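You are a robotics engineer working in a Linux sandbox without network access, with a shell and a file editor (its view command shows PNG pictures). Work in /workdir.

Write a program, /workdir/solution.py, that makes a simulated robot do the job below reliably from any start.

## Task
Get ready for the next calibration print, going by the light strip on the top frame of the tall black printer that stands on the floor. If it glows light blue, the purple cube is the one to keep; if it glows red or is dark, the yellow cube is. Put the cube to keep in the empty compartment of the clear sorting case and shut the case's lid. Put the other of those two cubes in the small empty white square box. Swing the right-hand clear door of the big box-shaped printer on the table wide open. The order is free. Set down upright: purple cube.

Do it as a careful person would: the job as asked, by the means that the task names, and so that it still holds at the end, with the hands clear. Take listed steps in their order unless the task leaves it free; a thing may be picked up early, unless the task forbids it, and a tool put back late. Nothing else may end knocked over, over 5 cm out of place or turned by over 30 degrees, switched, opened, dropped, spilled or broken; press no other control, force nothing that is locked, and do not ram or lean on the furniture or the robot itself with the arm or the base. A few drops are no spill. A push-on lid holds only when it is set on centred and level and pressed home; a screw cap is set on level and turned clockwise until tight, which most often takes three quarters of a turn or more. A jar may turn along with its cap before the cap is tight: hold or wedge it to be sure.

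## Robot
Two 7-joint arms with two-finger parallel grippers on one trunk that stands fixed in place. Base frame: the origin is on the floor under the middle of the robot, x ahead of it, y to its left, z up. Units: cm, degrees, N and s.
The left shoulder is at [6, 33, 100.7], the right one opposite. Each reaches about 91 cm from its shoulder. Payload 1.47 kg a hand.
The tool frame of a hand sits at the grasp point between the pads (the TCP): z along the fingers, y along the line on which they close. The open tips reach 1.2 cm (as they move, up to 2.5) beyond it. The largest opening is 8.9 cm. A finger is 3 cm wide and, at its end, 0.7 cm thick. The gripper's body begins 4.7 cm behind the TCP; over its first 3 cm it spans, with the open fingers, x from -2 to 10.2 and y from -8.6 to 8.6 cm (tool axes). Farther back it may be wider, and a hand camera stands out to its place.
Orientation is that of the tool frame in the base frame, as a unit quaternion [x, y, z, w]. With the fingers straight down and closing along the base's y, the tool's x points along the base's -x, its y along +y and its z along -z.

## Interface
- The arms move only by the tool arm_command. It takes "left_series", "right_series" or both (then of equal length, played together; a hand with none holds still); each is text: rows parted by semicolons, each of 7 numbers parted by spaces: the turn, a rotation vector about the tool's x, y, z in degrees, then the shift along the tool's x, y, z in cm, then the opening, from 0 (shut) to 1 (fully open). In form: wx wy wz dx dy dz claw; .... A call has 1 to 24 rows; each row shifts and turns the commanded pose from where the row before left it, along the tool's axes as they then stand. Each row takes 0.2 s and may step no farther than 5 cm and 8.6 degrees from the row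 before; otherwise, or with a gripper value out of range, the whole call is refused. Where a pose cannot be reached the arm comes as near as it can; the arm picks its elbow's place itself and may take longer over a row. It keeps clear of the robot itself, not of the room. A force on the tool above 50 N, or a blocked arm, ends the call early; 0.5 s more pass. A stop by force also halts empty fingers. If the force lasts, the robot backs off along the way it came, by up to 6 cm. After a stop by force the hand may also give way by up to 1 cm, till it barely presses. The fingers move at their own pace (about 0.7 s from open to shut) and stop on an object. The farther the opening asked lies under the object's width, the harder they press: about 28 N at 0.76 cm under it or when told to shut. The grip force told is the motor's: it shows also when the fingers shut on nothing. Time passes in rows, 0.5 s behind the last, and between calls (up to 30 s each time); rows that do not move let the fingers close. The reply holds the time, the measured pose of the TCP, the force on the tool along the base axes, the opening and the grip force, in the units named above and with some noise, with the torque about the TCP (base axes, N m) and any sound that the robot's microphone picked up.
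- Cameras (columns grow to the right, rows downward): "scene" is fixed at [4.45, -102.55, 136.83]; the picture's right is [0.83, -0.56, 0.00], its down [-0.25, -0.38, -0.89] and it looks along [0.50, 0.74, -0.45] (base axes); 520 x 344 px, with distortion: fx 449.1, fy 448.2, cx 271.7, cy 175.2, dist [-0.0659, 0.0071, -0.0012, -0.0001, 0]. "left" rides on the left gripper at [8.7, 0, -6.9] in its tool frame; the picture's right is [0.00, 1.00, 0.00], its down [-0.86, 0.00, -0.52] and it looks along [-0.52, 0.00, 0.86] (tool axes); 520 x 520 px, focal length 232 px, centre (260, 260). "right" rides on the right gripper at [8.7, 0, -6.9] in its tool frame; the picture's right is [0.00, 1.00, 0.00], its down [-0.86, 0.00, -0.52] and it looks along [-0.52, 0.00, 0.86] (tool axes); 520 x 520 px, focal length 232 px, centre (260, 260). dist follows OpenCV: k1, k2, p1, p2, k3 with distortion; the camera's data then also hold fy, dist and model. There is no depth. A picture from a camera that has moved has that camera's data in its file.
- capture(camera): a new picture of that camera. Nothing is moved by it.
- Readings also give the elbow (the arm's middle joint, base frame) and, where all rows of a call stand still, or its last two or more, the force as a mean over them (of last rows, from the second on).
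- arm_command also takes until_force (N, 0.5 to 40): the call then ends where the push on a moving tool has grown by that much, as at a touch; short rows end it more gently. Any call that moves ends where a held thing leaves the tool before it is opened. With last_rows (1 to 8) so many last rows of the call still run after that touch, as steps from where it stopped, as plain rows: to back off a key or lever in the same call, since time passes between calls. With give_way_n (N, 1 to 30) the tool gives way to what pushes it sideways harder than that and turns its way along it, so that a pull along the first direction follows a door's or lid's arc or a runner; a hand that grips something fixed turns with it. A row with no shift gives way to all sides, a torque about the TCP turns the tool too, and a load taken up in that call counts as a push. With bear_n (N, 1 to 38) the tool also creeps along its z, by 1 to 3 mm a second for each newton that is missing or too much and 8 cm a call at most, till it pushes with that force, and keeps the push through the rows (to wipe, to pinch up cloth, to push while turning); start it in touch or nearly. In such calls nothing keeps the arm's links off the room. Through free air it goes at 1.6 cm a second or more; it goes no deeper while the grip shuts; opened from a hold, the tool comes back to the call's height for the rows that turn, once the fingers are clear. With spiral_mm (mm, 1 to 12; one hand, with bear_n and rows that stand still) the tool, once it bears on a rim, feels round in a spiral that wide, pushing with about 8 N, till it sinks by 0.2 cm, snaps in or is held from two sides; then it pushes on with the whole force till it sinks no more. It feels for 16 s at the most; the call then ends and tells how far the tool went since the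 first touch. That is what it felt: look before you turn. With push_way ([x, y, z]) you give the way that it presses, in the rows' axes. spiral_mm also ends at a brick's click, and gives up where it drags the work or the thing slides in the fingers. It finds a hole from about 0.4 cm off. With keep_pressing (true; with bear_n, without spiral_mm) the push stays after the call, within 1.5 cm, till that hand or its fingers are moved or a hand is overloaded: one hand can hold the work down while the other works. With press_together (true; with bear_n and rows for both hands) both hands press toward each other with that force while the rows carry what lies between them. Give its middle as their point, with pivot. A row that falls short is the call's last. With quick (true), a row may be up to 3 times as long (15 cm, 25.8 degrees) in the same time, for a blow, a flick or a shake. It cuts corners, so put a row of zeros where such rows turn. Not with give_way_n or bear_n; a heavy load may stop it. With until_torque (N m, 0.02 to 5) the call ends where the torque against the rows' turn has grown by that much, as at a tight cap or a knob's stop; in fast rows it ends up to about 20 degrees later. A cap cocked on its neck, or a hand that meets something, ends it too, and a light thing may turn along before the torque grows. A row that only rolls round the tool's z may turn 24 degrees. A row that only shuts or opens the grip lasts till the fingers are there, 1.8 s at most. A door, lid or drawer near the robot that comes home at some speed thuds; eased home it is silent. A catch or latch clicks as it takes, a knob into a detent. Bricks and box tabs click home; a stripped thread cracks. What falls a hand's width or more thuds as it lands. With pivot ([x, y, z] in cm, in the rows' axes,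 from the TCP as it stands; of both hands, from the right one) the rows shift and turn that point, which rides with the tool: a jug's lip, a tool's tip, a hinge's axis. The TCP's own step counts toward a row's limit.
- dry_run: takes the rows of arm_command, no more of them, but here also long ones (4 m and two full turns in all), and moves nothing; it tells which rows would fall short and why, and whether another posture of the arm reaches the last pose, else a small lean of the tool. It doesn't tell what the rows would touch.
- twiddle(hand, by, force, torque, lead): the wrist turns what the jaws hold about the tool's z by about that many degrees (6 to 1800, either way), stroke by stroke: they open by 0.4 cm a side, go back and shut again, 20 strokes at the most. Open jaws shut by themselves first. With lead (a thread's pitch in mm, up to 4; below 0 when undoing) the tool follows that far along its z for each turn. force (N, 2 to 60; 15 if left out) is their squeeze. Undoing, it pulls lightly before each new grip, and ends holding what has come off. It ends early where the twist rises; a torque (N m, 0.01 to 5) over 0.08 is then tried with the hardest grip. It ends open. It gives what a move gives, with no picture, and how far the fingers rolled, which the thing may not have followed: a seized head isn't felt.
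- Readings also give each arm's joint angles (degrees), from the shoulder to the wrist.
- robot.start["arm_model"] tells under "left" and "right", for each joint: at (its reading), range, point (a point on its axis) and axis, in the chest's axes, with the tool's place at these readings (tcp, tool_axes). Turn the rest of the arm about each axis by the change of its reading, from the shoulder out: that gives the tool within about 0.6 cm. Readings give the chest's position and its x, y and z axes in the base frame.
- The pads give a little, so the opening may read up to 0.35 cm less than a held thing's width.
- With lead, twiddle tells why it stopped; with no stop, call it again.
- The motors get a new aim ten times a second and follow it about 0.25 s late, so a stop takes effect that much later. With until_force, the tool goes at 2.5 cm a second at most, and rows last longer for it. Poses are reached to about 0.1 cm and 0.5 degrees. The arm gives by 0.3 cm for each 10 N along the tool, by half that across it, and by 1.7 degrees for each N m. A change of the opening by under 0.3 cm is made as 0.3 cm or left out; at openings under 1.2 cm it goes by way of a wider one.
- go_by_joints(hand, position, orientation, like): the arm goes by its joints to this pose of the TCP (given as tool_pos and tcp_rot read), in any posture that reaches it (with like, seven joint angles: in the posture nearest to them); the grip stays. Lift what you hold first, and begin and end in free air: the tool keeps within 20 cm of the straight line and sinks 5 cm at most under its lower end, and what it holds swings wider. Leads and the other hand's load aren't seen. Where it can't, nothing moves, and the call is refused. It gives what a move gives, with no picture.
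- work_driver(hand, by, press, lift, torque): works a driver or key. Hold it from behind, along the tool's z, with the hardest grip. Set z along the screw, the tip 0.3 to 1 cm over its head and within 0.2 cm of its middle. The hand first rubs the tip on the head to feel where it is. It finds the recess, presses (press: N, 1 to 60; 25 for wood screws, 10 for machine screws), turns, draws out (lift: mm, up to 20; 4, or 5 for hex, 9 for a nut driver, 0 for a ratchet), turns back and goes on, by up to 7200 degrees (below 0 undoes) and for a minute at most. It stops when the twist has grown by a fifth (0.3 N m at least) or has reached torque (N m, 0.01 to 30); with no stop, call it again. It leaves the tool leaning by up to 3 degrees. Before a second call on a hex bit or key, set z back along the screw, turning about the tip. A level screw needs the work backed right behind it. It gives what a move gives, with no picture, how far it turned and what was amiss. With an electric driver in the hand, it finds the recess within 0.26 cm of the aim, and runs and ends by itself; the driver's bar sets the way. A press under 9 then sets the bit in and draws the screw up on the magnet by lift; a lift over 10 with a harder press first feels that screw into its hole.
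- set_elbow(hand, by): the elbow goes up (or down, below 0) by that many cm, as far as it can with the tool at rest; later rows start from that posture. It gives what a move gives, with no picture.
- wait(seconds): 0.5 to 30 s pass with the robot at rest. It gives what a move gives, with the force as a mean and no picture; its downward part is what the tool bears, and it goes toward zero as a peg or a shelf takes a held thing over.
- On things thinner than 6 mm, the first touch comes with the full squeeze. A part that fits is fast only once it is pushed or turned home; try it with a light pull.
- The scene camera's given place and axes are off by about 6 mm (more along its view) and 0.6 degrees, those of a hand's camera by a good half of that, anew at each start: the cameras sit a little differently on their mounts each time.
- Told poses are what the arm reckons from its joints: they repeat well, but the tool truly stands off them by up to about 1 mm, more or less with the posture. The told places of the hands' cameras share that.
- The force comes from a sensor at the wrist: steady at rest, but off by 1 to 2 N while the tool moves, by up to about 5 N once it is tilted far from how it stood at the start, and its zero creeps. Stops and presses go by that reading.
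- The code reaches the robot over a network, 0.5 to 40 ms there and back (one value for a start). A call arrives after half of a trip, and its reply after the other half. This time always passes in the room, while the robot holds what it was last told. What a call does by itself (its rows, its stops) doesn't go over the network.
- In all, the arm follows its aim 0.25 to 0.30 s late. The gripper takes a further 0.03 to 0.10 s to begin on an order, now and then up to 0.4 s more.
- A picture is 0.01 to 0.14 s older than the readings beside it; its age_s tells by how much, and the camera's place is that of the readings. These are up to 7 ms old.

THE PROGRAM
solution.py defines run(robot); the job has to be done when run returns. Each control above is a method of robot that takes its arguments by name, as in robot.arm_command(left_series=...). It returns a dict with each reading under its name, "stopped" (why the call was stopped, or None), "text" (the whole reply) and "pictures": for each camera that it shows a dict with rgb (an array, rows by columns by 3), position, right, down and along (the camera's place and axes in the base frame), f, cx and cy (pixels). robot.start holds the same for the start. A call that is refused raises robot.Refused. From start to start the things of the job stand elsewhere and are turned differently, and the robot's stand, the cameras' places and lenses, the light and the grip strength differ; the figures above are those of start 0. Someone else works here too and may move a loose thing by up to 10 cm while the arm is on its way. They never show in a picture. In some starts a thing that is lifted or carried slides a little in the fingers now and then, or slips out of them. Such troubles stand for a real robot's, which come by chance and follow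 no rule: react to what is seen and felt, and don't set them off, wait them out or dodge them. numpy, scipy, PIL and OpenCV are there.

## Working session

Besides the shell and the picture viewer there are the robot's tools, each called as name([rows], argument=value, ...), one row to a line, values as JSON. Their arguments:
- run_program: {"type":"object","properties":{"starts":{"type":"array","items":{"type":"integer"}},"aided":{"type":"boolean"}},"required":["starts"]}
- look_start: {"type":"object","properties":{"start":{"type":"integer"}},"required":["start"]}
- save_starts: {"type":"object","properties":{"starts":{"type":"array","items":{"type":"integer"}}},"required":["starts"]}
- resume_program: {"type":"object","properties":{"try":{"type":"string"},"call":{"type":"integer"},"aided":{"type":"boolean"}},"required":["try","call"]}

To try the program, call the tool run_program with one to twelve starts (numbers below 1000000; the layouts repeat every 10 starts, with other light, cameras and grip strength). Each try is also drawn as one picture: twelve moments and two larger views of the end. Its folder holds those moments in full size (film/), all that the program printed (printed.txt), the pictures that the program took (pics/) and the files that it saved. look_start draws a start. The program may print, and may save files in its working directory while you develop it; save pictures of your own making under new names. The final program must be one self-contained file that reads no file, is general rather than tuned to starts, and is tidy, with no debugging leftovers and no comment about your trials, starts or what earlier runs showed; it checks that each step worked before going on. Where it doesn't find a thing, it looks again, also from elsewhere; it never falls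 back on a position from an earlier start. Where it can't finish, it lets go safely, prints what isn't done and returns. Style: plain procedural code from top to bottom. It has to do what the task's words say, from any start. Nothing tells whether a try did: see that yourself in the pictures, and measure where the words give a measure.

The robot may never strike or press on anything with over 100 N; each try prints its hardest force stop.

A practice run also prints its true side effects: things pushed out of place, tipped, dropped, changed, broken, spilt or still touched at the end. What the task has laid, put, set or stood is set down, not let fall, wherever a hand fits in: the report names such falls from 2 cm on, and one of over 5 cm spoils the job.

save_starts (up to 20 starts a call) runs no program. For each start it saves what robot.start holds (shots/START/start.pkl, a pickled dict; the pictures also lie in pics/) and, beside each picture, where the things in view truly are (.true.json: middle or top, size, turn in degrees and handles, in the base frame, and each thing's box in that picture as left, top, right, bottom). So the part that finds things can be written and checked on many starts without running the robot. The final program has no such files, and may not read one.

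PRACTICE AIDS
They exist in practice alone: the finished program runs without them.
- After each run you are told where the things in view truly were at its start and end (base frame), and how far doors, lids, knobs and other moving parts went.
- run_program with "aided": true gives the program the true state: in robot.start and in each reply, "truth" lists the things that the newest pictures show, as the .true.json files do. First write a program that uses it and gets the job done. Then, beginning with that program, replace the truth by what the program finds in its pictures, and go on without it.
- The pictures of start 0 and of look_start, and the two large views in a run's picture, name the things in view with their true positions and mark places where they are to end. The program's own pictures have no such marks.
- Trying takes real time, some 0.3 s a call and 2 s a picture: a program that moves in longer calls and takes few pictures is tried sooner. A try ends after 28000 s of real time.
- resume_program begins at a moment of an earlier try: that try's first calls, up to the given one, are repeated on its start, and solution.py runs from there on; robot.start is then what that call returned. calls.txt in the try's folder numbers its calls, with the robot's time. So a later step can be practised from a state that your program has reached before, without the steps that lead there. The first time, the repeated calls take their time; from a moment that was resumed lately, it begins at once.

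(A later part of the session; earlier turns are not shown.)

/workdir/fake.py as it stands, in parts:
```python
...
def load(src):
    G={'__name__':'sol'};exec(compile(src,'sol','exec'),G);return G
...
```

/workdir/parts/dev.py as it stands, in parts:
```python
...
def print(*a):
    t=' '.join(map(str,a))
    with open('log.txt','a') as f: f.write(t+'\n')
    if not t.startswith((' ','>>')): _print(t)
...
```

```bash
cd /workdir; cat parts/60_cubes.py parts/65_carry.py parts/70_lid.py
```

```text
# ---------------------------------------------------------------- planning a cube's move

CUBE_OPENING = 3.4     # round a cube before it is gripped
TIP_LIFT = 0.4         # from the cube's foot up to the pads' lowest corner
HOVER = 4.5            # from the table up to the foot of a carried cube
TILTS = np.arange(0, 61, 5)


def tip_pose(corner, heading, tilt, flipped, opening):
    """The tool pose that puts the lowest corner of the fingertips at a point."""
    rot = pointing(heading, tilt, flipped)
    return corner - rotate(pointing(heading, tilt), [PAD_WIDTH / 2, 0, tip_reach(opening)]), rot


def grip_pose(foot, heading, tilt, flipped):
    """The tool pose for a cube that stands at foot, with the part of the pads that dips into the case centred on it."""
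    lean, dip = np.radians(tilt), CASE_HEIGHT - CASE_FLOOR - TIP_LIFT
    behind, ahead = dip * np.tan(lean), np.minimum(PAD_WIDTH * np.cos(lean), dip / np.tan(lean + 1e-6))
    corner = foot + about_z(heading)[..., 0] * ((behind - ahead) / 2)[..., None] + TIP_LIFT * UP
    return tip_pose(corner, heading, tilt, flipped, CUBE_SIZE)


def set_down_choices(target):
    """Where a cube's foot may be put for a target, the tool's heading there, and a cost for each choice."""
    if target == "case":
        origin, rot = thing_frame("case")
        depth, side = grid((7.5, 8.5, 9.5), (-90, 90))
        spots = np.c_[depth, np.full(len(depth), WORLD["compartment"]), np.full(len(depth), CASE_FLOOR)]
        return origin + spots @ rot.T, WORLD["case"][2] + side, 0.5 * (9.5 - depth)
    if target == "box":
        heading, ahead = grid(np.arange(0, 360, 15), (-0.7, 0, 0.8, 1.6))
        spots = about_z(heading)[..., 0] * ahead[:, None] + BOX_FLOOR * UP
        return thing_frame("box")[0] + spots, heading, 0.1 * abs(ahead)
    x, y, heading = grid(np.arange(56, 75, 3), np.arange(-42, -27, 3), np.arange(0, 360, 90))
    spots = in_room(np.c_[x, y, np.full(len(x), TABLE_TOP)])
    room = np.min([block_gap(spots[None] + UP, np.zeros(len(x)), *shape)[0] for name, shape in obstacles().items()
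                   if name not in ("table", WORLD["moving"])], axis=0)
    best = np.argsort(0.1 * x - np.minimum(room, 7))[:32]
    return spots[best], heading[best] + WORLD["room"][2], -0.1 * room[best]


def cube_scenes(target):
    """Arguments for clearance() while the cube is taken, carried and set down."""
    common = {"without": (WORLD["moving"],), "close": True}
    from_case = over_case(cube_foot(WORLD["moving"]))
    return ({**common, "opening": CUBE_OPENING, "touching": ("table", "case") if from_case else ("table",)},
            {**common, "opening": CUBE_SIZE},
            {**common, "opening": CUBE_SIZE + 0.8, "touching": ("table", "case") if target == "case" else ("table",)})


def carry_pose(way, share):
    """The tool pose at a share of the way from above the cube's old place to above its new one."""
    share = np.asarray(share, float)
    s = share[..., None]
    foot = (1 - s) * way["start"] + s * way["end"] + 4 * s * (1 - s) * way["bend"]
    foot[..., 2] = TABLE_TOP + HOVER
    return grip_pose(foot, way["heading"] + way["spin"] * share ** way["lag"], way["tilt"], way["flipped"])


def best_carry(hand, q, grips, target, lifted, trials):
    """Try random ways to the target, each from one of the postures q with its grip (start, heading, tilt, flipped).

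    Returns the best way with its score, or None.
    """
    taking, carrying, setting = cube_scenes(target)
    spots, headings, costs = set_down_choices(target)
    least = (LEAST_GAP + ALARM_GAP) / 2 if lifted else LEAST_GAP
    kinds, kind = np.unique(np.c_[grips["tilt"], grips["flipped"]], axis=0, return_inverse=True)
    k, choice = (a.astype(int) for a in grid(range(len(kinds)), range(len(spots))))
    there, index = postures(hand, *grip_pose(spots[choice], headings[choice], *kinds[k].T), step=15)
    pick = some(len(there), 9000)
    usable = np.zeros(len(k), bool)
    if len(pick):
        usable[index[pick][clearance(hand, there[pick], **setting) > least]] = True
    start, choice = np.nonzero(usable.reshape(len(kinds), -1)[kind.ravel()])
    if not len(start):
        return None
    spin = wrap(headings[choice] - grips["heading"][start])
    weight = np.exp(-abs(spin) / (60 if target == "box" else 200) - 3 * grips["cost"][start] - costs[choice])
    pick = RNG.choice(len(start), trials, p=weight / weight.sum())
    start, choice, spin = start[pick], choice[pick], spin[pick]
    spin -= 360 * np.sign(spin) * (RNG.uniform(60, 300, trials) < abs(spin))
    way = {name: values[start] for name, values in grips.items()}
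    end = spots[choice] - about_z(headings[choice])[..., 0] * way["back"][:, None] * (0.2 if target == "case" else 1)
    way.update(end=end, spin=spin, lag=RNG.choice([1, 1, 1.7], trials),
               bend=RNG.normal(0, 3, (trials, 3)) * [1, 1, 0] * RNG.integers(2, size=(trials, 1)))
    low, rot = grip_pose(way["end"], way["heading"] + spin, way["tilt"], way["flipped"])
    steps = [(*carry_pose(way, np.full(trials, s)), carrying if s or lifted else taking) for s in np.linspace(0, 1, 15)]
    steps += [(low + rise * UP, rot, setting) for rise in (2.8, 1.4, 0)]
    trail, gaps = rehearse(hand, q[start], steps, least)
    score = (np.minimum(gaps.min(0), GOOD_GAP) + 0.2 * np.minimum(gaps, GOOD_GAP + 2).mean(0) - way["cost"] - costs[choice]
             - 0.002 * abs(spin) - 0.03 * np.linalg.norm(way["bend"], axis=1))
    best = score.argmax()
    if not np.isfinite(score[best]):
        return None
    return {"score": score[best], "gaps": gaps[:, best], "hand": hand, "target": target, "above": trail[0, best],
            **{name: values[best] for name, values in way.items()}}


def plan_transfer(target, skews=(0, -10, 10)):
    """Choose the hand, the grip and the way for the cube that is to be moved. Returns None if there is none.

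    skews are the angles by which the jaws may stand off the cube's faces, so that they take it by two edges.
    """
    foot = cube_foot(WORLD["moving"])
    skew, back, heading, tilt, flipped = grid(skews, (0, 0.4, 0.8), np.arange(0, 360, 90), TILTS, (0, 1))
    heading += WORLD[WORLD["moving"]][2] + skew
    start = foot - about_z(heading)[..., 0] * back[:, None]
    costs = 0.05 * abs(skew) + 0.5 * back + tilt * (0.02 if target == "case" else 0.008)
    ways = []
    for hand in HANDS:
        q, index = postures(hand, *grip_pose(start, heading, tilt, flipped), step=10)
        if not len(q):
            continue
        pick = np.argsort(costs[index] * (skew[index] != 0) + back[index] + RNG.uniform(0, 2, len(q)))[:14000]
        q, index = q[pick], index[pick]
        gap = np.minimum(clearance(hand, q, **cube_scenes(target)[0]), 1.0 + 0.25 * slack(q))
        q, index, gap = (a[gap > LEAST_GAP] for a in (q, index, gap))
        if len(q):
            cost = GOOD_GAP - merit(hand, q, gap, GOOD_GAP) + costs[index]
            grips = {"start": start[index], "heading": heading[index], "tilt": tilt[index], "flipped": flipped[index],
                     "back": back[index], "skew": skew[index], "cost": 0.5 * cost}
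            ways.append(best_carry(hand, q, grips, target, False, 1500))
    return max(filter(None, ways), key=lambda way: way["score"], default=None)


def heading_now(way):
    jaws = hand_pose(way["hand"])[1][:, 1] * (-1 if way["flipped"] else 1)
    return np.degrees(np.arctan2(jaws[1], jaws[0])) - 90


def foot_under(way):
    """Where the foot of a cube would be that the hand holds as planned."""
    return hand_pose(way["hand"])[0] - grip_pose(np.zeros(3), heading_now(way), way["tilt"], way["flipped"])[0]


def replan_carry(way, target):
    """A way to the target for the cube in the hand, from where the hand is now."""
    grip = {"start": foot_under(way), "heading": heading_now(way), "cost": 0.0,
            **{name: way[name] for name in ("tilt", "flipped", "back")}}
    grips = {name: np.array([value]) for name, value in grip.items()}
    return best_carry(way["hand"], joints(way["hand"])[None], grips, target, True, 1000)


# ---------------------------------------------------------------- moving a cube

def holds_cube(hand):
    return 0.75 < NOW[hand + "_opening"] / CUBE_SIZE < 1.5 and NOW[hand + "_gripper_force"] > 5


def lower(robot, hand, pos, rot, opening, beyond=0.0):
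    """Go down gently to a pose and a little beyond, until something is touched. Returns the height left over."""
    if not move(robot, hand, pos + 1.8 * UP, rot, opening, step=0.3, until_force=4)["stopped"]:
        move(robot, hand, pos - beyond * UP, rot, opening, step=0.12, until_force=2.5)
    return hand_pose(hand)[0][2] - pos[2]


def rise(robot, hand, height, opening):
    pos, rot = hand_pose(hand)
    return move(robot, hand, pos + height * UP, rot, opening, step=0.6)


def shift_of(name, before):
    """How a thing has moved since it was last seen: a shift in the base frame and a turn."""
    change = np.subtract(WORLD[name], before)
    return np.array([*change[:2], 0]), wrap(change[2], 360 if name == "case" else 90)


def take_cube(robot, way):
    """Go over the cube, look at it again, grip and lift it. Returns whether it is in the hand."""
    hand, name = way["hand"], WORLD["moving"]
    bring(robot, hand, way["above"], CUBE_OPENING, close=True)
    before = WORLD[name]
    if name not in note_things(picture(robot, hand)):
        return False
    shift, turned = shift_of(name, before)
    pos, rot = grip_pose(way["start"] + shift, way["heading"] + turned, way["tilt"], way["flipped"])
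    path = pos + np.linspace(HOVER, 0, 4)[:, None] * UP, [rot] * 4
    if np.linalg.norm(shift) > 1.2 or abs(turned) > 10 or path_gap(hand, *path, **cube_scenes("table")[0]) < ALARM_GAP:
        return False
    move(robot, hand, pos + HOVER * UP, rot, CUBE_OPENING)
    left_over = lower(robot, hand, pos, rot, CUBE_OPENING)
    if left_over < 0.5:
        set_opening(robot, hand, 0)
    if left_over < 0.5 and holds_cube(hand):
        rise(robot, hand, HOVER - left_over, 0)
        return holds_cube(hand)
    set_opening(robot, hand, CUBE_OPENING)
    rise(robot, hand, HOVER - left_over, CUBE_OPENING)
    return False


def sees_target(view, target):
    """Whether a picture from over the box or the case shows it, and the compartment still empty."""
    if target not in note_things(view):
        return False
    return target == "box" or compartments(view, WORLD["case"])[1][COMPARTMENTS == WORLD["compartment"]][0] < 0.03


def carry_cube(robot, way, trusted):
    """Carry the cube in the hand to its target, look at that again, and set the cube down.

    If the target doesn't show and its place isn't trusted, the cube is set on the table and False is returned.
    """
    hand, name, target, found = way["hand"], WORLD["moving"], way["target"], True
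    for attempt in range(7):
        way = attempt < 4 and found and replan_carry(way, target) or replan_carry(way, "table")
        if way is None:
            raise Trouble(f"no clear way to carry the {name} cube")
        target = way["target"]
        length = np.linalg.norm(way["end"] - way["start"]) + 2 * np.linalg.norm(way["bend"])
        shares = np.linspace(0, 1, 2 + int(way["lag"] * max(length / 1.2, abs(way["spin"]) / 5)))[1:]
        lead(robot, hand, *carry_pose(way, shares), 0, cube_scenes(target)[1])
        pos, rot = grip_pose(way["end"], way["heading"] + way["spin"], way["tilt"], way["flipped"])
        WORLD[name] = (*foot_under(way)[:2], WORLD[name][2])
        if not holds_cube(hand):
            return found
        if np.linalg.norm(hand_pose(hand)[0][:2] - pos[:2]) > 1:
            continue
        if target != "table":
            before = WORLD[target]
            found = sees_target(picture(robot, hand), target) or trusted
            shift, turned = shift_of(target, before)
            if not found or np.linalg.norm(shift) > 0.8 or abs(turned) > (4 if target == "case" else 15):
                continue
            spin = about_z(turned if target == "case" else 0)
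            pos, rot = thing_frame(target)[0] + spin @ (pos + shift - thing_frame(target)[0]), spin @ rot
        drop = TABLE_TOP + HOVER - way["end"][2]
        if path_gap(hand, pos + np.linspace(drop, 0, 4)[:, None] * UP, [rot] * 4, **cube_scenes(target)[2]) < ALARM_GAP:
            continue
        move(robot, hand, pos + drop * UP, rot, 0)
        left_over = lower(robot, hand, pos, rot, 0, beyond=0.5)
        opening = 0 if left_over > 1.5 and holds_cube(hand) else max(NOW[hand + "_opening"], CUBE_SIZE) + 0.7
        if opening:
            set_opening(robot, hand, opening)
        rise(robot, hand, drop - left_over, opening)
        if opening:
            return found
    raise Trouble(f"found no place to set the {name} cube down")


def is_placed(name, target):
    foot = cube_foot(name)
    if target == "box":
        return over_box(foot)
    return over_case(foot) and abs(relative_to("case", foot)[1] - WORLD["compartment"]) < COMPARTMENT_WIDTH / 2


def put_cube(robot, name, target):
    """Put a cube in the case or the box, and see that it is there."""
    WORLD["moving"], trusted = name, False
    if is_placed(name, target):
        search(robot, [name])
    for _ in range(12):
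        if is_placed(name, target):
            return
        way = plan_transfer(target) or plan_transfer("table") or plan_transfer("table", skews=(-28, -20, 20, 28))
        if way is None:
            raise Trouble(f"the {name} cube can't be reached")
        found = not take_cube(robot, way) or carry_cube(robot, way, trusted)
        set_opening(robot, way["hand"], CUBE_OPENING + 1)
        if name not in note_things(picture(robot, way["hand"])):
            search(robot, [name])
        if not found:
            before = WORLD[target]
            search(robot, [target])
            trusted = np.linalg.norm(shift_of(target, before)[0]) < 0.8
    raise Trouble(f"the {name} cube would not go in the {target}")


# ---------------------------------------------------------------- the lid

LID_REACH = 11.5    # from the hinge to where the fingertips bear on the lid
LID_PRESS = 10.0    # the lid is pushed by its arc down to this angle, and from there straight down
PUSHING_LID = {"opening": 0, "close": True, "without": ("lid", "purple", "yellow"), "touching": ("case",)}


def lid_pose(push, angle, back=0.0):
    """The pose of the shut fingers with their lower corner on the lid's arc, or drawn back from there."""
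    origin, rot = lid_frame(angle)
    corner = origin + LID_REACH * rot[..., 0] + np.asarray(push["side"])[..., None] * rot[..., 1]
    pos, tool = tip_pose(corner, WORLD["case"][2] + 180 + push["swivel"], push["tilt"], push["flipped"], 0)
    return pos - back * tool[..., 2], tool


def plan_lid_push():
    """Choose how to hook the shut fingers over the lid's upper edge and draw it forward and down."""
    names = ("start", "side", "swivel", "tilt", "flipped")
    pushes = dict(zip(names, grid(WORLD["lid"] + np.array([12, 16, 20, 25]), np.arange(-7, 7.1, 1.75), (-20, 0, 20),
                                  np.arange(5, 46, 5), (0, 1))))
    free = {"opening": 0, "close": True}
    plans = []
    for hand in HANDS:
        q, index = postures(hand, *lid_pose(pushes, pushes["start"]), step=12)
        pick = some(len(q), 15000)
        if not len(pick):
            continue
        q, index = q[pick], index[pick]
        gap = clearance(hand, q, **free)
        cost = 0.06 * abs(pushes["side"]) + 0.015 * abs(pushes["swivel"]) + 0.01 * abs(pushes["tilt"] - 20)
        pick = np.argsort(cost[index] - merit(hand, q, gap) + RNG.uniform(0, 0.5, len(q)))[:800]
        q, push, cost = q[pick], {name: values[index[pick]] for name, values in pushes.items()}, cost[index[pick]]
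        trail, entry = rehearse(hand, q, [(*lid_pose(push, push["start"], back), free) for back in (0, 1.5, 3, 5)])
        arc = rehearse(hand, q, [(*lid_pose(push, share * push["start"]), PUSHING_LID) for share in np.linspace(1, 0, 13)])[1]
        gap = np.minimum(entry.min(0), arc.min(0))
        score = np.where(gap > LEAST_GAP, merit(hand, q, gap) - cost, -np.inf)
        best = score.argmax()
        if np.isfinite(score[best]):
            plans.append({"score": score[best], "gap": gap[best], "hand": hand, "outside": trail[-1, best],
                          **{name: values[best] for name, values in push.items()}})
    return max(plans, key=lambda plan: plan["score"], default=None)


def press_lid(robot, push):
    """Press the lowered lid home. Returns the height at which it then bears, over that of a shut lid."""
    hand, (pos, rot), clicks = push["hand"], lid_pose(push, 0.0), NOW["clicks"]
    for depth, force in ((0.4, 3), (0.2, 20), (0.6, 30), (1.0, 38)):
        touched = move(robot, hand, pos - depth * UP, rot, 0, step=0.08, until_force=force)["stopped"]
        height = hand_pose(hand)[0][2] - pos[2]
        if NOW["clicks"] > clicks or (force == 3 and (height < 0.3 or not touched)):
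            break
    return height


def shut_lid(robot):
    """Draw the lid down and press it until it clicks."""
    felt_shut, searched = 0, False
    for _ in range(5):
        push = plan_lid_push()
        if push is None:
            raise Trouble("the lid can't be reached")
        hand, clicks = push["hand"], NOW["clicks"]
        bring(robot, hand, push["outside"], 0, close=True)
        if not searched and not track_case(picture(robot, hand), faint=0.1):
            search(robot, ["case"])
            searched = True
            continue
        angles, reached = np.linspace(push["start"], LID_PRESS, 41), 0
        if not move(robot, hand, *lid_pose(push, angles[0]), 0, step=0.4, until_force=3)["stopped"]:
            reached = lead(robot, hand, *lid_pose(push, angles[1:]), 0, PUSHING_LID, until_force=10)
        WORLD["lid"] = min(WORLD["lid"], angles[reached]) if angles[reached] > 45 else LID_OPEN
        if reached == len(angles) - 1:
            height = press_lid(robot, push)
            felt_shut += -0.1 < height < 0.35
            if felt_shut == 2 or (NOW["clicks"] > clicks and height < 0.45):
                WORLD["lid"] = 0.0
        pos, rot = hand_pose(hand)
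        move(robot, hand, pos + 2 * UP - 2 * rot[:, 2], rot, 0, step=0.5)
        if WORLD["lid"] == 0:
            return
        search(robot, ["case"])
    raise Trouble("the lid would not click shut")
```

```bash
cd /workdir; cat parts/80_door.py parts/90_run.py parts/dev.py; cat mk.sh
```

```text
# ---------------------------------------------------------------- the door

DOOR_GOAL = DOOR_STOP - 4
HANDLE_OPENING, HANDLE_WIDTH = 5.0, 1.8
HANDLE_DEPTH = 1.5                       # from the fingertips back to the bar's middle
DOOR_YIELD = np.array([0, 0.01, 0.01])   # cm given for each N felt: along the swing, along the door, upward


def handle_pose(grip, angle, back=0.0):
    """The tool pose that holds the door's handle at a door angle, or one drawn back from there."""
    origin, rot = door_frame(angle)
    tool = rot @ pointing(grip["swivel"], grip["tilt"], grip["flipped"])
    bar = origin + rot @ HANDLE + np.asarray(grip["rise"])[..., None] * UP
    return bar - tool[..., 2] * (tip_reach(HANDLE_WIDTH) - HANDLE_DEPTH + back), tool


def door_step(grip, angle, back=None):
    """A step for rehearse(): the handle held, or the open hand drawn back from it."""
    scene = {"opening": HANDLE_WIDTH if back is None else HANDLE_OPENING, "close": True, "touching": ("handle",),
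             "instead": door_blocks(angle)}
    return (*handle_pose(grip, angle, back or 0.0), scene)


def plan_pull():
    """Choose the hand and the grip that take the door farthest open in one go."""
    grips = dict(zip(("swivel", "tilt", "flipped", "rise"),
                     grid(np.arange(-50, 51, 10), np.arange(40, 141, 10), (0, 1), (-1.5, 0, 1.5))))
    angles, plans = np.linspace(WORLD["door"], DOOR_GOAL, 2 + int(abs(DOOR_GOAL - WORLD["door"]) / 6)), []
    for hand in HANDS:
        q, index = postures(hand, *handle_pose(grips, angles[0]), step=12)
        pick = some(len(q), 12000)
        if not len(pick):
            continue
        pick = pick[clearance(hand, q[pick], **door_step(grips, angles[0], 0)[2]) > LEAST_GAP + 0.3]
        pick = pick[some(len(pick), 4000)]
        q, grip = q[pick], {name: values[index[pick]] for name, values in grips.items()}
        trail, gaps = rehearse(hand, q, [door_step(grip, angle) for angle in angles], LEAST_GAP + 0.3)
        last = np.maximum(np.isfinite(gaps).sum(0) - 1, 0)
        worth = (merit(hand, q, gaps.min(0, where=np.isfinite(gaps), initial=9))
                 - 0.015 * abs(grip["swivel"]) - 0.01 * abs(grip["tilt"] - 90))
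        best = np.argsort(-angles[last] / 8 - worth)[:60]
        shaken = np.repeat(best, 8)
        steps = [door_step({name: values[shaken] for name, values in grip.items()}, angle) for angle in angles]
        reached = np.isfinite(rehearse(hand, q[shaken], steps, LEAST_GAP, jitter=1.5)[1]).sum(0).reshape(-1, 8).mean(1)
        for k, count in zip(best, reached):
            one = {name: values[k] for name, values in grip.items()}
            entry, way_back = (rehearse(hand, trail[n, k][None], [door_step(one, angles[n], back) for back in (0, 2, 4)])
                               for n in (0, last[k]))
            if last[k] > 0 and min(entry[1].min(), way_back[1].min()) > LEAST_GAP:
                plans.append({"score": worth[k] + 0.75 * min(count, last[k] + 1), "hand": hand,
                              "outside": entry[0][-1, 0], "end": angles[last[k]], **one})
    return max(plans, key=lambda plan: plan["score"], default=None)


def holds_handle(hand):
    return abs(NOW[hand + "_opening"] - HANDLE_WIDTH) < 0.5


def felt_door_angle(grip):
    """The door's angle, going by the place of the hand that holds it."""
    now, shut = (pos - WORLD["hinge"] for pos in (hand_pose(grip["hand"])[0], handle_pose(grip, 0.0)[0]))
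    return wrap(np.degrees(np.arctan2(now[1], now[0]) - np.arctan2(shut[1], shut[0])))


def pull_door(robot, grip):
    """Grip the handle and lead it round the hinge, giving way to what the wrist feels. Ends with the hand drawn back."""
    hand = grip["hand"]
    set_opening(robot, hand, HANDLE_OPENING)
    blocked = move(robot, hand, *handle_pose(grip, WORLD["door"]), HANDLE_OPENING, step=0.4, until_force=5)["stopped"]
    unloaded = np.array(NOW[hand + "_contact_force"]) @ door_frame(WORLD["door"])[1]
    if not blocked:
        order(robot, "arm_command", **{hand + "_series": "; ".join(["0 0 0 0 0 0 0"] * 6)}, give_way_n=4)
    start = WORLD["door"]
    while not blocked and holds_handle(hand) and start < DOOR_GOAL:
        angles = np.linspace(start, min(start + np.clip(2 * start, 2, 7), DOOR_GOAL), 5)
        ahead = [door_step(grip, angle) for angle in angles[2::2]] + [door_step(grip, angles[-1], back) for back in (2, 4)]
        if rehearse(hand, joints(hand)[None], ahead)[1].min() < LEAST_GAP - 0.1:
            break
        places, rots = map(np.array, zip(*[handle_pose(grip, angle) for angle in angles]))
        frames = door_frame(angles)[1]
        push = np.array(NOW[hand + "_contact_force"]) @ frames[0] - unloaded
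        offset = (hand_pose(hand)[0] - places[0]) @ frames[0] * [0, 1, 1] + DOOR_YIELD * push
        blocked = run_poses(robot, hand, (places + frames @ offset)[1:], rots[1:], 0)["stopped"]
        start = angles[-1]
        if holds_handle(hand):
            WORLD["door"] = felt_door_angle(grip)
    set_opening(robot, hand, HANDLE_OPENING)
    pos, rot = hand_pose(hand)
    move(robot, hand, pos - 4 * rot[:, 2], rot, HANDLE_OPENING, step=0.5, until_force=8)


def open_door(robot):
    """Swing the door open, in as many pulls as the arms' reach calls for."""
    for _ in range(8):
        grip = plan_pull()
        if grip is None:
            break
        hand = grip["hand"]
        bring(robot, hand, grip["outside"], HANDLE_OPENING, close=True)
        if not door_as_thought(picture(robot, hand)):
            continue
        pull_door(robot, grip)
        stayed = door_as_thought(picture(robot, hand))
        leave(robot, hand, close=True)
        if stayed and WORLD["door"] > DOOR_GOAL - 6:
            return
    raise Trouble(f"the door stands at about {WORLD['door']:.0f} degrees")


# ---------------------------------------------------------------- the job

def let_go(robot):
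    """Set down what a hand still holds, open the fingers and draw the hands out of narrow places."""
    for hand in HANDS:
        try:
            pos, rot = hand_pose(hand)
            if holds_cube(hand) and pos[2] < TABLE_TOP + 12:
                move(robot, hand, pos - 8 * UP, rot, 0, step=0.2, until_force=3)
            if NOW[hand + "_gripper_force"] > 5:
                set_opening(robot, hand, NOW[hand + "_opening"] + 1.5)
            leave(robot, hand, close=True)
        except Trouble as why:
            print(f"The {hand} hand may not be clear: {why}")


def attempt(robot, step, *arguments):
    """Run one step of the job, a second time if need be. Returns why it failed, or None."""
    for _ in range(2):
        try:
            step(robot, *arguments)
            return None
        except Trouble as trouble:
            why = str(trouble)
            let_go(robot)
    return why


def sort_cubes(robot):
    """Put both cubes away and shut the case. Returns what is left undone, with the reasons."""
    why = attempt(robot, read_strip) or attempt(robot, search, ("case", "box", "purple", "yellow"))
    if why:
        return [f"the cubes and the lid: {why}"]
    keep, other = ("purple", "yellow") if WORLD["strip"] == "light blue" else ("yellow", "purple")
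    print(f"The light strip is {WORLD['strip']}, so the {keep} cube is the one to keep.")
    failed = {}
    for name, target in 2 * [(other, "box"), (keep, "case")]:   # one cube may be in the other's way
        if failed.get(name, True):
            failed[name] = attempt(robot, put_cube, name, target)
    undone = [f"putting the {name} cube away: {why}" for name, why in failed.items() if why]
    why = "the cube to keep is not in the case" if failed[keep] else attempt(robot, shut_lid)
    return undone + [f"shutting the lid: {why}"] * bool(why)


def run(robot):
    NOW.update(robot.start, clicks=0)
    WORLD.update(door=0.0, lid=LID_OPEN)
    why = attempt(robot, find_room) or attempt(robot, fold_arms)
    if why:
        print(f"Nothing is done: {why}")
        return
    undone = sort_cubes(robot)
    why = attempt(robot, open_door)
    for text in undone + [f"opening the door: {why}"] * bool(why):
        print(f"Not done: {text}")
    if not undone and not why:
        print("The job is done.")
import time as _time, pickle as _pk
np.set_printoptions(precision=2,suppress=True,linewidth=170)
_print=print
def print(*a):
    t=' '.join(map(str,a))
    with open('log.txt','a') as f: f.write(t+'\n')
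    if not t.startswith((' ','>>')): _print(t)
_order=order
def order(robot,control,**a):
    h=a.get('hand') or ('left' if 'left_series' in a else 'right')
    r=_order(robot,control,**a)
    x=''
    if control=='go_by_joints': x='err %.1f gap %.1f'%(abs(joints(h)-a['like']).max(),clearance(h,joints(h))[0])
    if control=='arm_command': x='rows %d %s'%(a[h+'_series'].count(';')+1,{k:v for k,v in a.items() if 'series' not in k} or '')
    extra=[l for l in r['text'].split('\n') if not any(l.startswith(k) for k in('time','left_','right_','chest','left joints','right joints'))]
    print('  t=%.1f'%NOW['time'],control[:3],h[0],np.array(NOW[h+'_tool_pos']),' '.join('%d'%v for v in joints(h)),'F',NOW[h+'_contact_force'],'o',NOW[h+'_opening'],'g',NOW[h+'_gripper_force'],x,(r['stopped'] or '')[11:85],[e for e in extra if e and not e.startswith(('stopped','hardest','stops so'))] or '')
    st=r['stopped'] or ''
    if st and 'as much as was asked' not in st or 'leant' in r['text']: _print('STOP t=%.0f'%NOW['time'],st[:110])
    return r
def why_gap(hand,q,opening=None,without=(),touching=(),close=False,instead=None):
    opening = NOW[hand + "_opening"] if opening is None else opening
    m,r,l=arm_balls(hand,q,opening);out=[]
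    credit=close*np.interp(l,[6,7,8,9],[0,.8,1.5,1.7])
    for name,b in {**obstacles(),**(instead or {})}.items():
        if name in without: continue
        g=block_gap(m,r,*b)[0];use=(l>(1 if name in STAND else 0))&((l<9)|(name not in touching))
        k=np.where(use,g+credit,99).argmin();out.append((round(float(g[k]+credit[k]),1),name,'L%d'%l[k],'raw %.1f'%g[k]))
    return sorted(out)[:3]
_LOG=[]
def picture(robot,camera):
    import sys
    r=robot.capture(camera=camera);p=r['pictures'][camera]
    d={'shot':p,'camera':camera,'truth':r.get('truth'),'now':{k:v for k,v in NOW.items() if k not in('pictures','truth','arm_model')},
       'world':{k:v for k,v in WORLD.items() if 'views' not in k},'who':[f.f_code.co_name for f in (sys._getframe(1),sys._getframe(2))]}
    v=as_view(p,camera);v['truth']=r.get('truth')
    d['errors']={k:m['error'] for k,m in MOUNTS.items()}
    _LOG.append(1)
    if type(robot).__name__!='Fake': _pk.dump(d,open('shot%02d.pkl'%len(_LOG),'wb'))
    print('  picture',len(_LOG),camera,d['who'])
    return v
def _traced(f):
    def g(*a,**k):
        t=_time.process_time();r=f(*a,**k)
        x={k:(np.round(v,2) if not isinstance(v,str) else v) for k,v in r.items() if k not in('above','outside','final','gaps','bend')} if isinstance(r,dict) else r
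        if isinstance(r,dict) and 'gaps' in r: x['gap']=r['gaps'].min().round(2)
        print('>>',f.__name__,[b for b in a if isinstance(b,str)],str(x).replace('np.float64','').replace('array',''),'%.1fs'%(_time.process_time()-t));return r
    return g
for _n in ('plan_transfer','replan_carry','plan_lid_push','plan_pull','attempt','locate_room','press_lid','take_cube','pull_door'): globals()[_n]=_traced(globals()[_n])
def _true(view):
    out={}
    for t in view.get('truth') or []:
        n=t['name']
        if n=='test cube':
            n='purple' if t['size'][2]>2.05 else 'green' if np.hypot(*(to_room(t['centre'])[:2]-(72,-28)))<1.2 else 'yellow'
            out[n]=(*t['centre'][:2],t['yaw'],t['centre'][2],t['tilt'])
        if n=='mould box': out['box']=(*t['centre'][:2],t['yaw'])
        if n=='sorting case lid': out['case']=(*t['pivot'][:2],np.degrees(np.arctan2(t['axis'][1],t['axis'][0]))+90)
    return out
_note=note_things
def note_things(view,case_lost=False):
    old=dict(WORLD);seen=_note(view,case_lost);T=_true(view);x=[]
    for n in sorted(seen):
        e=np.hypot(*np.subtract(WORLD[n],T[n][:3])[:2]) if n in T else -1
        x.append('%s %s'%(n,np.array(WORLD[n]))+(' e%.2f'%e if n in T else ''))
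        if e>0.7: print('ERROR t=%.0f'%NOW['time'],n,'%.1f'%e)
        if n in old and np.hypot(*np.subtract(old[n],WORLD[n])[:2])>1.5 and n!=WORLD.get('moving'): print('MOVED t=%.0f'%NOW['time'],n,np.array(old[n]),np.array(WORLD[n]))
    print('   seen',' | '.join(x))
    if view['holding'] and WORLD['moving'] in T:
        t=T[WORLD['moving']];pos,rot=view['tool'];print('   held',(np.array([t[0],t[1],t[3]])-pos)@rot,'tilt',t[4])
    return seen
_let_go=let_go
def let_go(robot):
    import sys
    print('TROUBLE t=%.0f'%NOW['time'],sys.exc_info()[1]);_let_go(robot)
_search=search
def search(robot,names):
    if len(names)<4: print('SEARCH t=%.0f'%NOW['time'],names)
    return _search(robot,names)
for _n in ('track_case','door_as_thought','carry_cube','strip_colour'): globals()[_n]=_traced(globals()[_n])
cat parts/[1-9]*.py parts/dev.py "$@" > solution.py
```

```bash
cd /workdir; ls runs/020_start45; grep -v "^  t=" runs/020_start45/log.txt | cut -c1-260
```

```text
calls.txt
film
film.png
log.txt
pics
printed.txt
shot01.pkl
shot02.pkl
shot03.pkl
shot04.pkl
shot05.pkl
shot06.pkl
shot07.pkl
shot08.pkl
shot09.pkl
shot10.pkl
shot11.pkl
shot12.pkl
shot13.pkl
shot14.pkl
shot15.pkl
shot16.pkl
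shot17.pkl
solution.py
>> locate_room [] 5.287266235908566 2.0s
>> attempt [] None 2.7s
>> attempt [] None 0.1s
  picture 1 right ['look', 'read_strip']
>> strip_colour [] light blue 0.0s
>> attempt [] None 0.7s
  picture 2 right ['look', 'search']
   seen box [ 91.71 -34.53  82.  ] e0.19 | case [ 79.06 -51.12 155.83] e0.24 | green [ 76.94 -27.95   1.09] | purple [ 79.16 -22.08  67.36] e0.12 | yellow [ 84.5  -23.78  27.57] e0.10
>> attempt [] None 2.9s
The light strip is light blue, so the purple cube is the one to keep.
>> plan_transfer ['box'] {'score': (1.11), 'hand': 'right', 'target': 'box', 'start': ([ 84.5 , -23.78,  72.  ]), 'heading': (37.57), 'tilt': (50.0), 'flipped': (1.0), 'back': (0.0), 'skew': (10.0), 'cost': (1.3), 'end': ([ 92.51, -34.53,  72.3 ]), 'spin': (-3
  picture 3 right ['take_cube', 'g']
>> track_case [] None 0.1s
   seen box [ 92.01 -34.57  83.  ] e0.12 | yellow [ 84.63 -23.8   33.14] e0.03
>> take_cube [] True 0.4s
>> replan_carry ['box'] {'score': (2.49), 'hand': 'right', 'target': 'box', 'start': ([ 84.53, -23.69,  76.51]), 'heading': (42.78), 'cost': (0.0), 'tilt': (50.0), 'flipped': (1.0), 'back': (0.0), 'end': ([ 92.81, -34.57,  72.3 ]), 'spin': (-42.78), 'lag': (1.
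  picture 4 right ['carry_cube', 'g']
>> track_case [] None 0.1s
   seen 
   held [-1.45  0.05  1.98] tilt 2
>> replan_carry ['table'] {'score': (3.79), 'hand': 'right', 'target': 'table', 'start': ([ 92.81, -34.66,  76.43]), 'heading': (-0.16), 'cost': (0.0), 'tilt': (50.0), 'flipped': (1.0), 'back': (0.0), 'end': ([ 61.15, -32.57,  72.  ]), 'spin': (90.49), 'lag': 
>> carry_cube [] False 1.3s
  picture 5 right ['put_cube', 'attempt']
>> track_case [] None 0.1s
   seen box [ 92.2 -34.6  81. ] e0.00 | purple [ 79.18 -22.    65.17] e0.20 | yellow [ 86.64 -31.81  76.46] e0.14
SEARCH t=71 ['box']
  picture 6 right ['look', 'search']
>> track_case [] ((79.05983415118507), (-51.11625796416662), (155.8269295416655)) 0.2s
   seen box [ 92.1  -34.58  81.  ] e0.10 | case [ 79.06 -51.12 155.83] e0.24 | green [ 76.94 -27.95   1.09] e0.08 | yellow [ 86.59 -31.8   78.8 ] e0.09
>> plan_transfer ['box'] None 0.8s
>> plan_transfer ['table'] {'score': (3.27), 'hand': 'right', 'target': 'table', 'start': ([ 85.81, -31.64,  72.  ]), 'heading': (348.8), 'tilt': (50.0), 'flipped': (1.0), 'back': (0.8), 'skew': (0.0), 'cost': (1.54), 'end': ([ 63.33, -29.55,  72.  ]), 'spin':
  picture 7 right ['take_cube', 'g']
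>> track_case [] None 0.2s
   seen box [ 92.19 -34.7   81.  ] e0.10 | yellow [ 86.56 -31.85  75.02] e0.08
>> take_cube [] True 0.7s
>> replan_carry ['table'] {'score': (4.54), 'hand': 'right', 'target': 'table', 'start': ([ 85.78, -31.68,  76.46]), 'heading': (-14.86), 'cost': (0.0), 'tilt': (50.0), 'flipped': (1.0), 'back': (0.8), 'end': ([ 63.33, -29.55,  72.  ]), 'spin': (15.19), 'lag':
>> carry_cube [] True 0.7s
  picture 8 right ['put_cube', 'attempt']
>> track_case [] ((79.05983415118507), (-51.11625796416662), (155.8269295416655)) 0.2s
   seen box [ 92.1  -34.58  82.  ] e0.10 | case [ 79.06 -51.12 155.83] e0.24 | green [ 77.1  -28.02  -3.42] e0.11 | purple [ 79.31 -22.2   63.43] e0.11 | yellow [ 64.15 -29.53   0.38] e0.06
>> plan_transfer ['box'] {'score': (1.65), 'hand': 'right', 'target': 'box', 'start': ([ 64.15, -29.53,  72.  ]), 'heading': (10.38), 'tilt': (45.0), 'flipped': (1.0), 'back': (0.0), 'skew': (10.0), 'cost': (0.93), 'end': ([ 92.1 , -34.58,  72.3 ]), 'spin': (-
  picture 9 right ['take_cube', 'g']
>> track_case [] ((79.05983415118507), (-51.11625796416662), (155.8269295416655)) 0.1s
   seen box [ 92.3  -34.61  83.  ] e0.10 | case [ 79.06 -51.12 155.83] e0.24 | green [ 77.16 -27.98  -2.97] e0.16 | purple [ 79.37 -22.15 -25.96] e0.17 | yellow [ 64.19 -29.48  -0.1 ] e0.02
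>> take_cube [] True 0.5s
>> replan_carry ['box'] {'score': (2.39), 'hand': 'right', 'target': 'box', 'start': ([ 64.21, -29.51,  76.46]), 'heading': (10.04), 'cost': (0.0), 'tilt': (45.0), 'flipped': (1.0), 'back': (0.0), 'end': ([ 91.6 , -34.61,  72.3 ]), 'spin': (-10.04), 'lag': (1.
  picture 10 right ['carry_cube', 'g']
>> track_case [] None 0.2s
   seen box [ 92.3  -34.61  81.  ] e0.10
   held [-0.93  0.05  2.27] tilt 90
>> carry_cube [] True 0.9s
  picture 11 right ['put_cube', 'attempt']
>> track_case [] None 0.2s
   seen box [ 92.09 -34.68  82.  ] e0.14 | yellow [ 91.85 -34.64   0.27] e0.06
>> attempt ['yellow', 'box'] None 9.6s
>> plan_transfer ['case'] {'score': (1.29), 'hand': 'right', 'target': 'case', 'start': ([ 79.02, -22.87,  72.  ]), 'heading': (64.04), 'tilt': (25.0), 'flipped': (0.0), 'back': (0.8), 'skew': (0.0), 'cost': (2.23), 'end': ([ 69.31, -49.63,  72.3 ]), 'spin': (
  picture 12 right ['take_cube', 'g']
>> track_case [] None 0.1s
   seen green [ 76.87 -28.17  90.45] e0.21 | purple [ 79.07 -22.34  64.13] e0.19
>> take_cube [] True 1.3s
>> replan_carry ['case'] {'score': (3.85), 'hand': 'right', 'target': 'case', 'start': ([ 78.75, -23.11,  76.57]), 'heading': (64.08), 'cost': (0.0), 'tilt': (25.0), 'flipped': (0.0), 'back': (0.8), 'end': ([ 69.31, -49.63,  72.3 ]), 'spin': (1.75), 'lag': (1.
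  picture 13 right ['carry_cube', 'g']
>> track_case [] ((79.05983415118507), (-51.11625796416662), (155.8269295416655)) 0.1s
   seen box [ 91.89 -34.65  82.  ] e0.31 | case [ 79.06 -51.12 155.83] e0.24
   held [-0.56 -0.03  2.8 ] tilt 0
>> carry_cube [] True 0.8s
  picture 14 right ['put_cube', 'attempt']
>> track_case [] ((78.7674903288211), (-51.534031933587436), (156.3269295416655)) 0.2s
   seen box [ 91.87 -34.75  79.  ] e0.36 | case [ 78.77 -51.53 156.33] e0.61 | green [ 77.07 -27.57   7.26] | purple [ 69.52 -48.82  65.44] e0.23
>> attempt ['purple', 'case'] None 3.3s
>> plan_lid_push [] {'score': (1.82), 'gap': (2.63), 'hand': 'right', 'start': (116.0), 'side': (5.25), 'swivel': (0.0), 'tilt': (25.0), 'flipped': (1.0)} 0.9s
  picture 15 right ['shut_lid', 'attempt']
>> track_case [] ((78.7674903288211), (-51.534031933587436), (156.3269295416655)) 0.1s
>> press_lid [] 0.06561852914914823 0.0s
>> attempt [] None 1.4s
>> plan_pull [] {'score': (16.99), 'hand': 'right', 'end': (116.0), 'swivel': (20.0), 'tilt': (70.0), 'flipped': (1.0), 'rise': (0.0)} 6.6s
  picture 16 right ['open_door', 'attempt']
>> door_as_thought [] True 0.0s
>> pull_door [] None 0.4s
  picture 17 right ['open_door', 'attempt']
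>> door_as_thought [] True 0.1s
>> attempt [] None 7.6s
The job is done.
```

```bash
cd /workdir; grep -v "^  t=" runs/020_start41/log.txt | cut -c1-260; ls runs/020_start41
```

```text
>> locate_room [] 7.545285155941817 2.6s
>> attempt [] None 3.1s
>> attempt [] None 0.1s
  picture 1 right ['look', 'read_strip']
>> strip_colour [] light blue 0.0s
>> attempt [] None 0.7s
  picture 2 right ['look', 'search']
   seen box [ 87.62 -25.36  67.  ] e0.30 | case [ 79.18 -50.83 156.1 ] e0.30 | green [ 76.95 -27.68  92.13] | purple [ 76.16 -31.31  58.83] e0.29 | yellow [ 67.59 -25.12  10.64] e0.30
>> attempt [] None 3.4s
The light strip is light blue, so the purple cube is the one to keep.
>> plan_transfer ['box'] {'score': (2.0), 'hand': 'right', 'target': 'box', 'start': ([ 67.59, -25.12,  72.  ]), 'heading': (90.64), 'tilt': (30.0), 'flipped': (0.0), 'back': (0.0), 'skew': (-10.0), 'cost': (0.88), 'end': ([ 87.62, -25.36,  72.3 ]), 'spin': (-
  picture 3 right ['take_cube', 'g']
>> track_case [] None 0.1s
   seen green [ 76.88 -28.06  90.29] e0.13 | purple [ 76.16 -31.31  58.83] e0.29 | yellow [ 67.64 -25.47   8.44] e0.09
>> take_cube [] True 0.7s
>> replan_carry ['box'] {'score': (2.89), 'hand': 'right', 'target': 'box', 'start': ([ 67.63, -25.49,  76.53]), 'heading': (88.49), 'cost': (0.0), 'tilt': (30.0), 'flipped': (0.0), 'back': (0.0), 'end': ([ 87.62, -25.36,  72.3 ]), 'spin': (-58.49), 'lag': (1.
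  picture 4 right ['carry_cube', 'g']
>> track_case [] None 0.1s
   seen box [ 87.99 -25.52  66.  ] e0.21
   held [0.22 0.01 2.61] tilt 1
>> carry_cube [] True 1.1s
  picture 5 right ['put_cube', 'attempt']
>> track_case [] None 0.1s
   seen box [ 87.59 -25.67  66.  ] e0.22 | yellow [ 88.34 -25.32  29.5 ] e0.16
>> attempt ['yellow', 'box'] None 3.5s
>> plan_transfer ['case'] {'score': (3.47), 'hand': 'right', 'target': 'case', 'start': ([ 75.75, -31.99,  72.  ]), 'heading': (58.83), 'tilt': (0.0), 'flipped': (0.0), 'back': (0.8), 'skew': (0.0), 'cost': (0.41), 'end': ([ 69.42, -49.39,  72.3 ]), 'spin': (7
  picture 6 right ['take_cube', 'g']
>> track_case [] None 0.1s
   seen green [ 76.88 -28.06  90.29] e0.13 | purple [ 76.17 -31.59  55.8 ] e0.03
>> take_cube [] True 0.7s
>> replan_carry ['case'] {'score': (3.87), 'hand': 'right', 'target': 'case', 'start': ([ 75.68, -32.28,  76.47]), 'heading': (55.54), 'cost': (0.0), 'tilt': (0.0), 'flipped': (0.0), 'back': (0.8), 'end': ([ 69.42, -49.39,  72.3 ]), 'spin': (10.56), 'lag': (1.
  picture 7 right ['carry_cube', 'g']
>> track_case [] ((79.09789826496129), (-51.013886231117795), (156.59826231400885)) 0.2s
   seen case [ 79.1  -51.01 156.6 ] e0.22
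   held [-0.8  -0.03  1.86] tilt 1
>> carry_cube [] True 1.1s
  picture 8 right ['put_cube', 'attempt']
>> track_case [] ((78.96595716676715), (-51.06479346643191), (156.09826231400885)) 0.2s
   seen case [ 78.97 -51.06 156.1 ] e0.24 | purple [ 69.49 -48.91 -23.24] e0.15
>> attempt ['purple', 'case'] None 4.0s
>> plan_lid_push [] {'score': (2.11), 'gap': (3.12), 'hand': 'right', 'start': (125.0), 'side': (-5.25), 'swivel': (0.0), 'tilt': (30.0), 'flipped': (1.0)} 0.8s
  picture 9 right ['shut_lid', 'attempt']
>> track_case [] ((78.96595716676715), (-51.06479346643191), (156.09826231400885)) 0.2s
>> press_lid [] 0.1282377607281262 0.0s
>> attempt [] None 1.3s
>> plan_pull [] {'score': (16.79), 'hand': 'right', 'end': (116.0), 'swivel': (20.0), 'tilt': (60.0), 'flipped': (0.0), 'rise': (1.5)} 6.6s
  picture 10 right ['open_door', 'attempt']
>> door_as_thought [] True 0.1s
>> pull_door [] None 0.1s
  picture 11 right ['open_door', 'attempt']
>> door_as_thought [] True 0.1s
>> plan_pull [] {'score': (14.41), 'hand': 'right', 'end': (116.0), 'swivel': (30.0), 'tilt': (80.0), 'flipped': (1.0), 'rise': (1.5)} 5.9s
  picture 12 right ['open_door', 'attempt']
>> door_as_thought [] True 0.1s
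>> pull_door [] None 0.3s
  picture 13 right ['open_door', 'attempt']
>> door_as_thought [] True 0.1s
>> attempt [] None 14.0s
The job is done.
calls.txt
film
film.png
log.txt
pics
printed.txt
shot01.pkl
shot02.pkl
shot03.pkl
shot04.pkl
shot05.pkl
shot06.pkl
shot07.pkl
shot08.pkl
shot09.pkl
shot10.pkl
shot11.pkl
shot12.pkl
shot13.pkl
solution.py
```

```bash
cd /workdir; cat > t52.py <<'E'
import pickle,glob,numpy as np,cv2
ims=[]
for d in sorted(glob.glob('runs/020_start4*')):
    for f in sorted(glob.glob(d+'/shot*.pkl')):
        s=pickle.load(open(f,'rb'))
        if s['who'][0]=='take_cube' and s['world'].get('moving')=='purple':
            p=s['shot'];x,y,_=s['world']['purple'];P=np.array([x,y,73.])-p['position']
            u=p['cx']+p['f']*P@p['right']/(P@p['along']);v=p['cy']+p['f']*P@p['down']/(P@p['along'])
            im=cv2.getRectSubPix(p['rgb'],(80,80),(u,v));ims.append(cv2.resize(im,None,fx=4,fy=4,interpolation=cv2.INTER_CUBIC))
print(len(ims))
ims=ims[:10]+[ims[0]*0]*(10-len(ims[:10]))
cv2.imwrite('v/purp.png',np.vstack([np.hstack(ims[:5]),np.hstack(ims[5:])])[...,::-1])
s=pickle.load(open('runs/020_start45/shot02.pkl','rb'))
for t in s['truth']:
    if 'cube' in t['name']: print(t)
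E
python t52.py
```

```text
11
{'name': 'test cube', 'centre': [79.2, -22.2, 73.1], 'size': [2.0, 2.0, 2.1], 'yaw': -26.0, 'tilt': 0, 'foot_top_z': [72.0, 74.1]}
{'name': 'test cube', 'centre': [84.6, -23.8, 73.0], 'size': [2.0, 2.0, 2.0], 'yaw': 124.0, 'tilt': 0, 'foot_top_z': [72.0, 74.0]}
{'name': 'cube printer right door', 'centre': [59.1, -0.9, 103.7], 'handles': [[55.5, 10.0, 105.8]], 'moves': 'turns', 'axis': [0.0, 0.0, 1.0], 'pivot': [58.5, -16.9, 72.0], 'now': 0.0, 'shut_open': [0.0, 120.0]}
{'name': 'cube printer left door', 'centre': [59.1, 27.7, 103.7], 'handles': [[55.5, 16.8, 105.8]], 'moves': 'turns', 'axis': [0.0, 0.0, -1.0], 'pivot': [58.5, 43.7, 72.0], 'now': 0.0, 'shut_open': [0.0, 120.0]}
```

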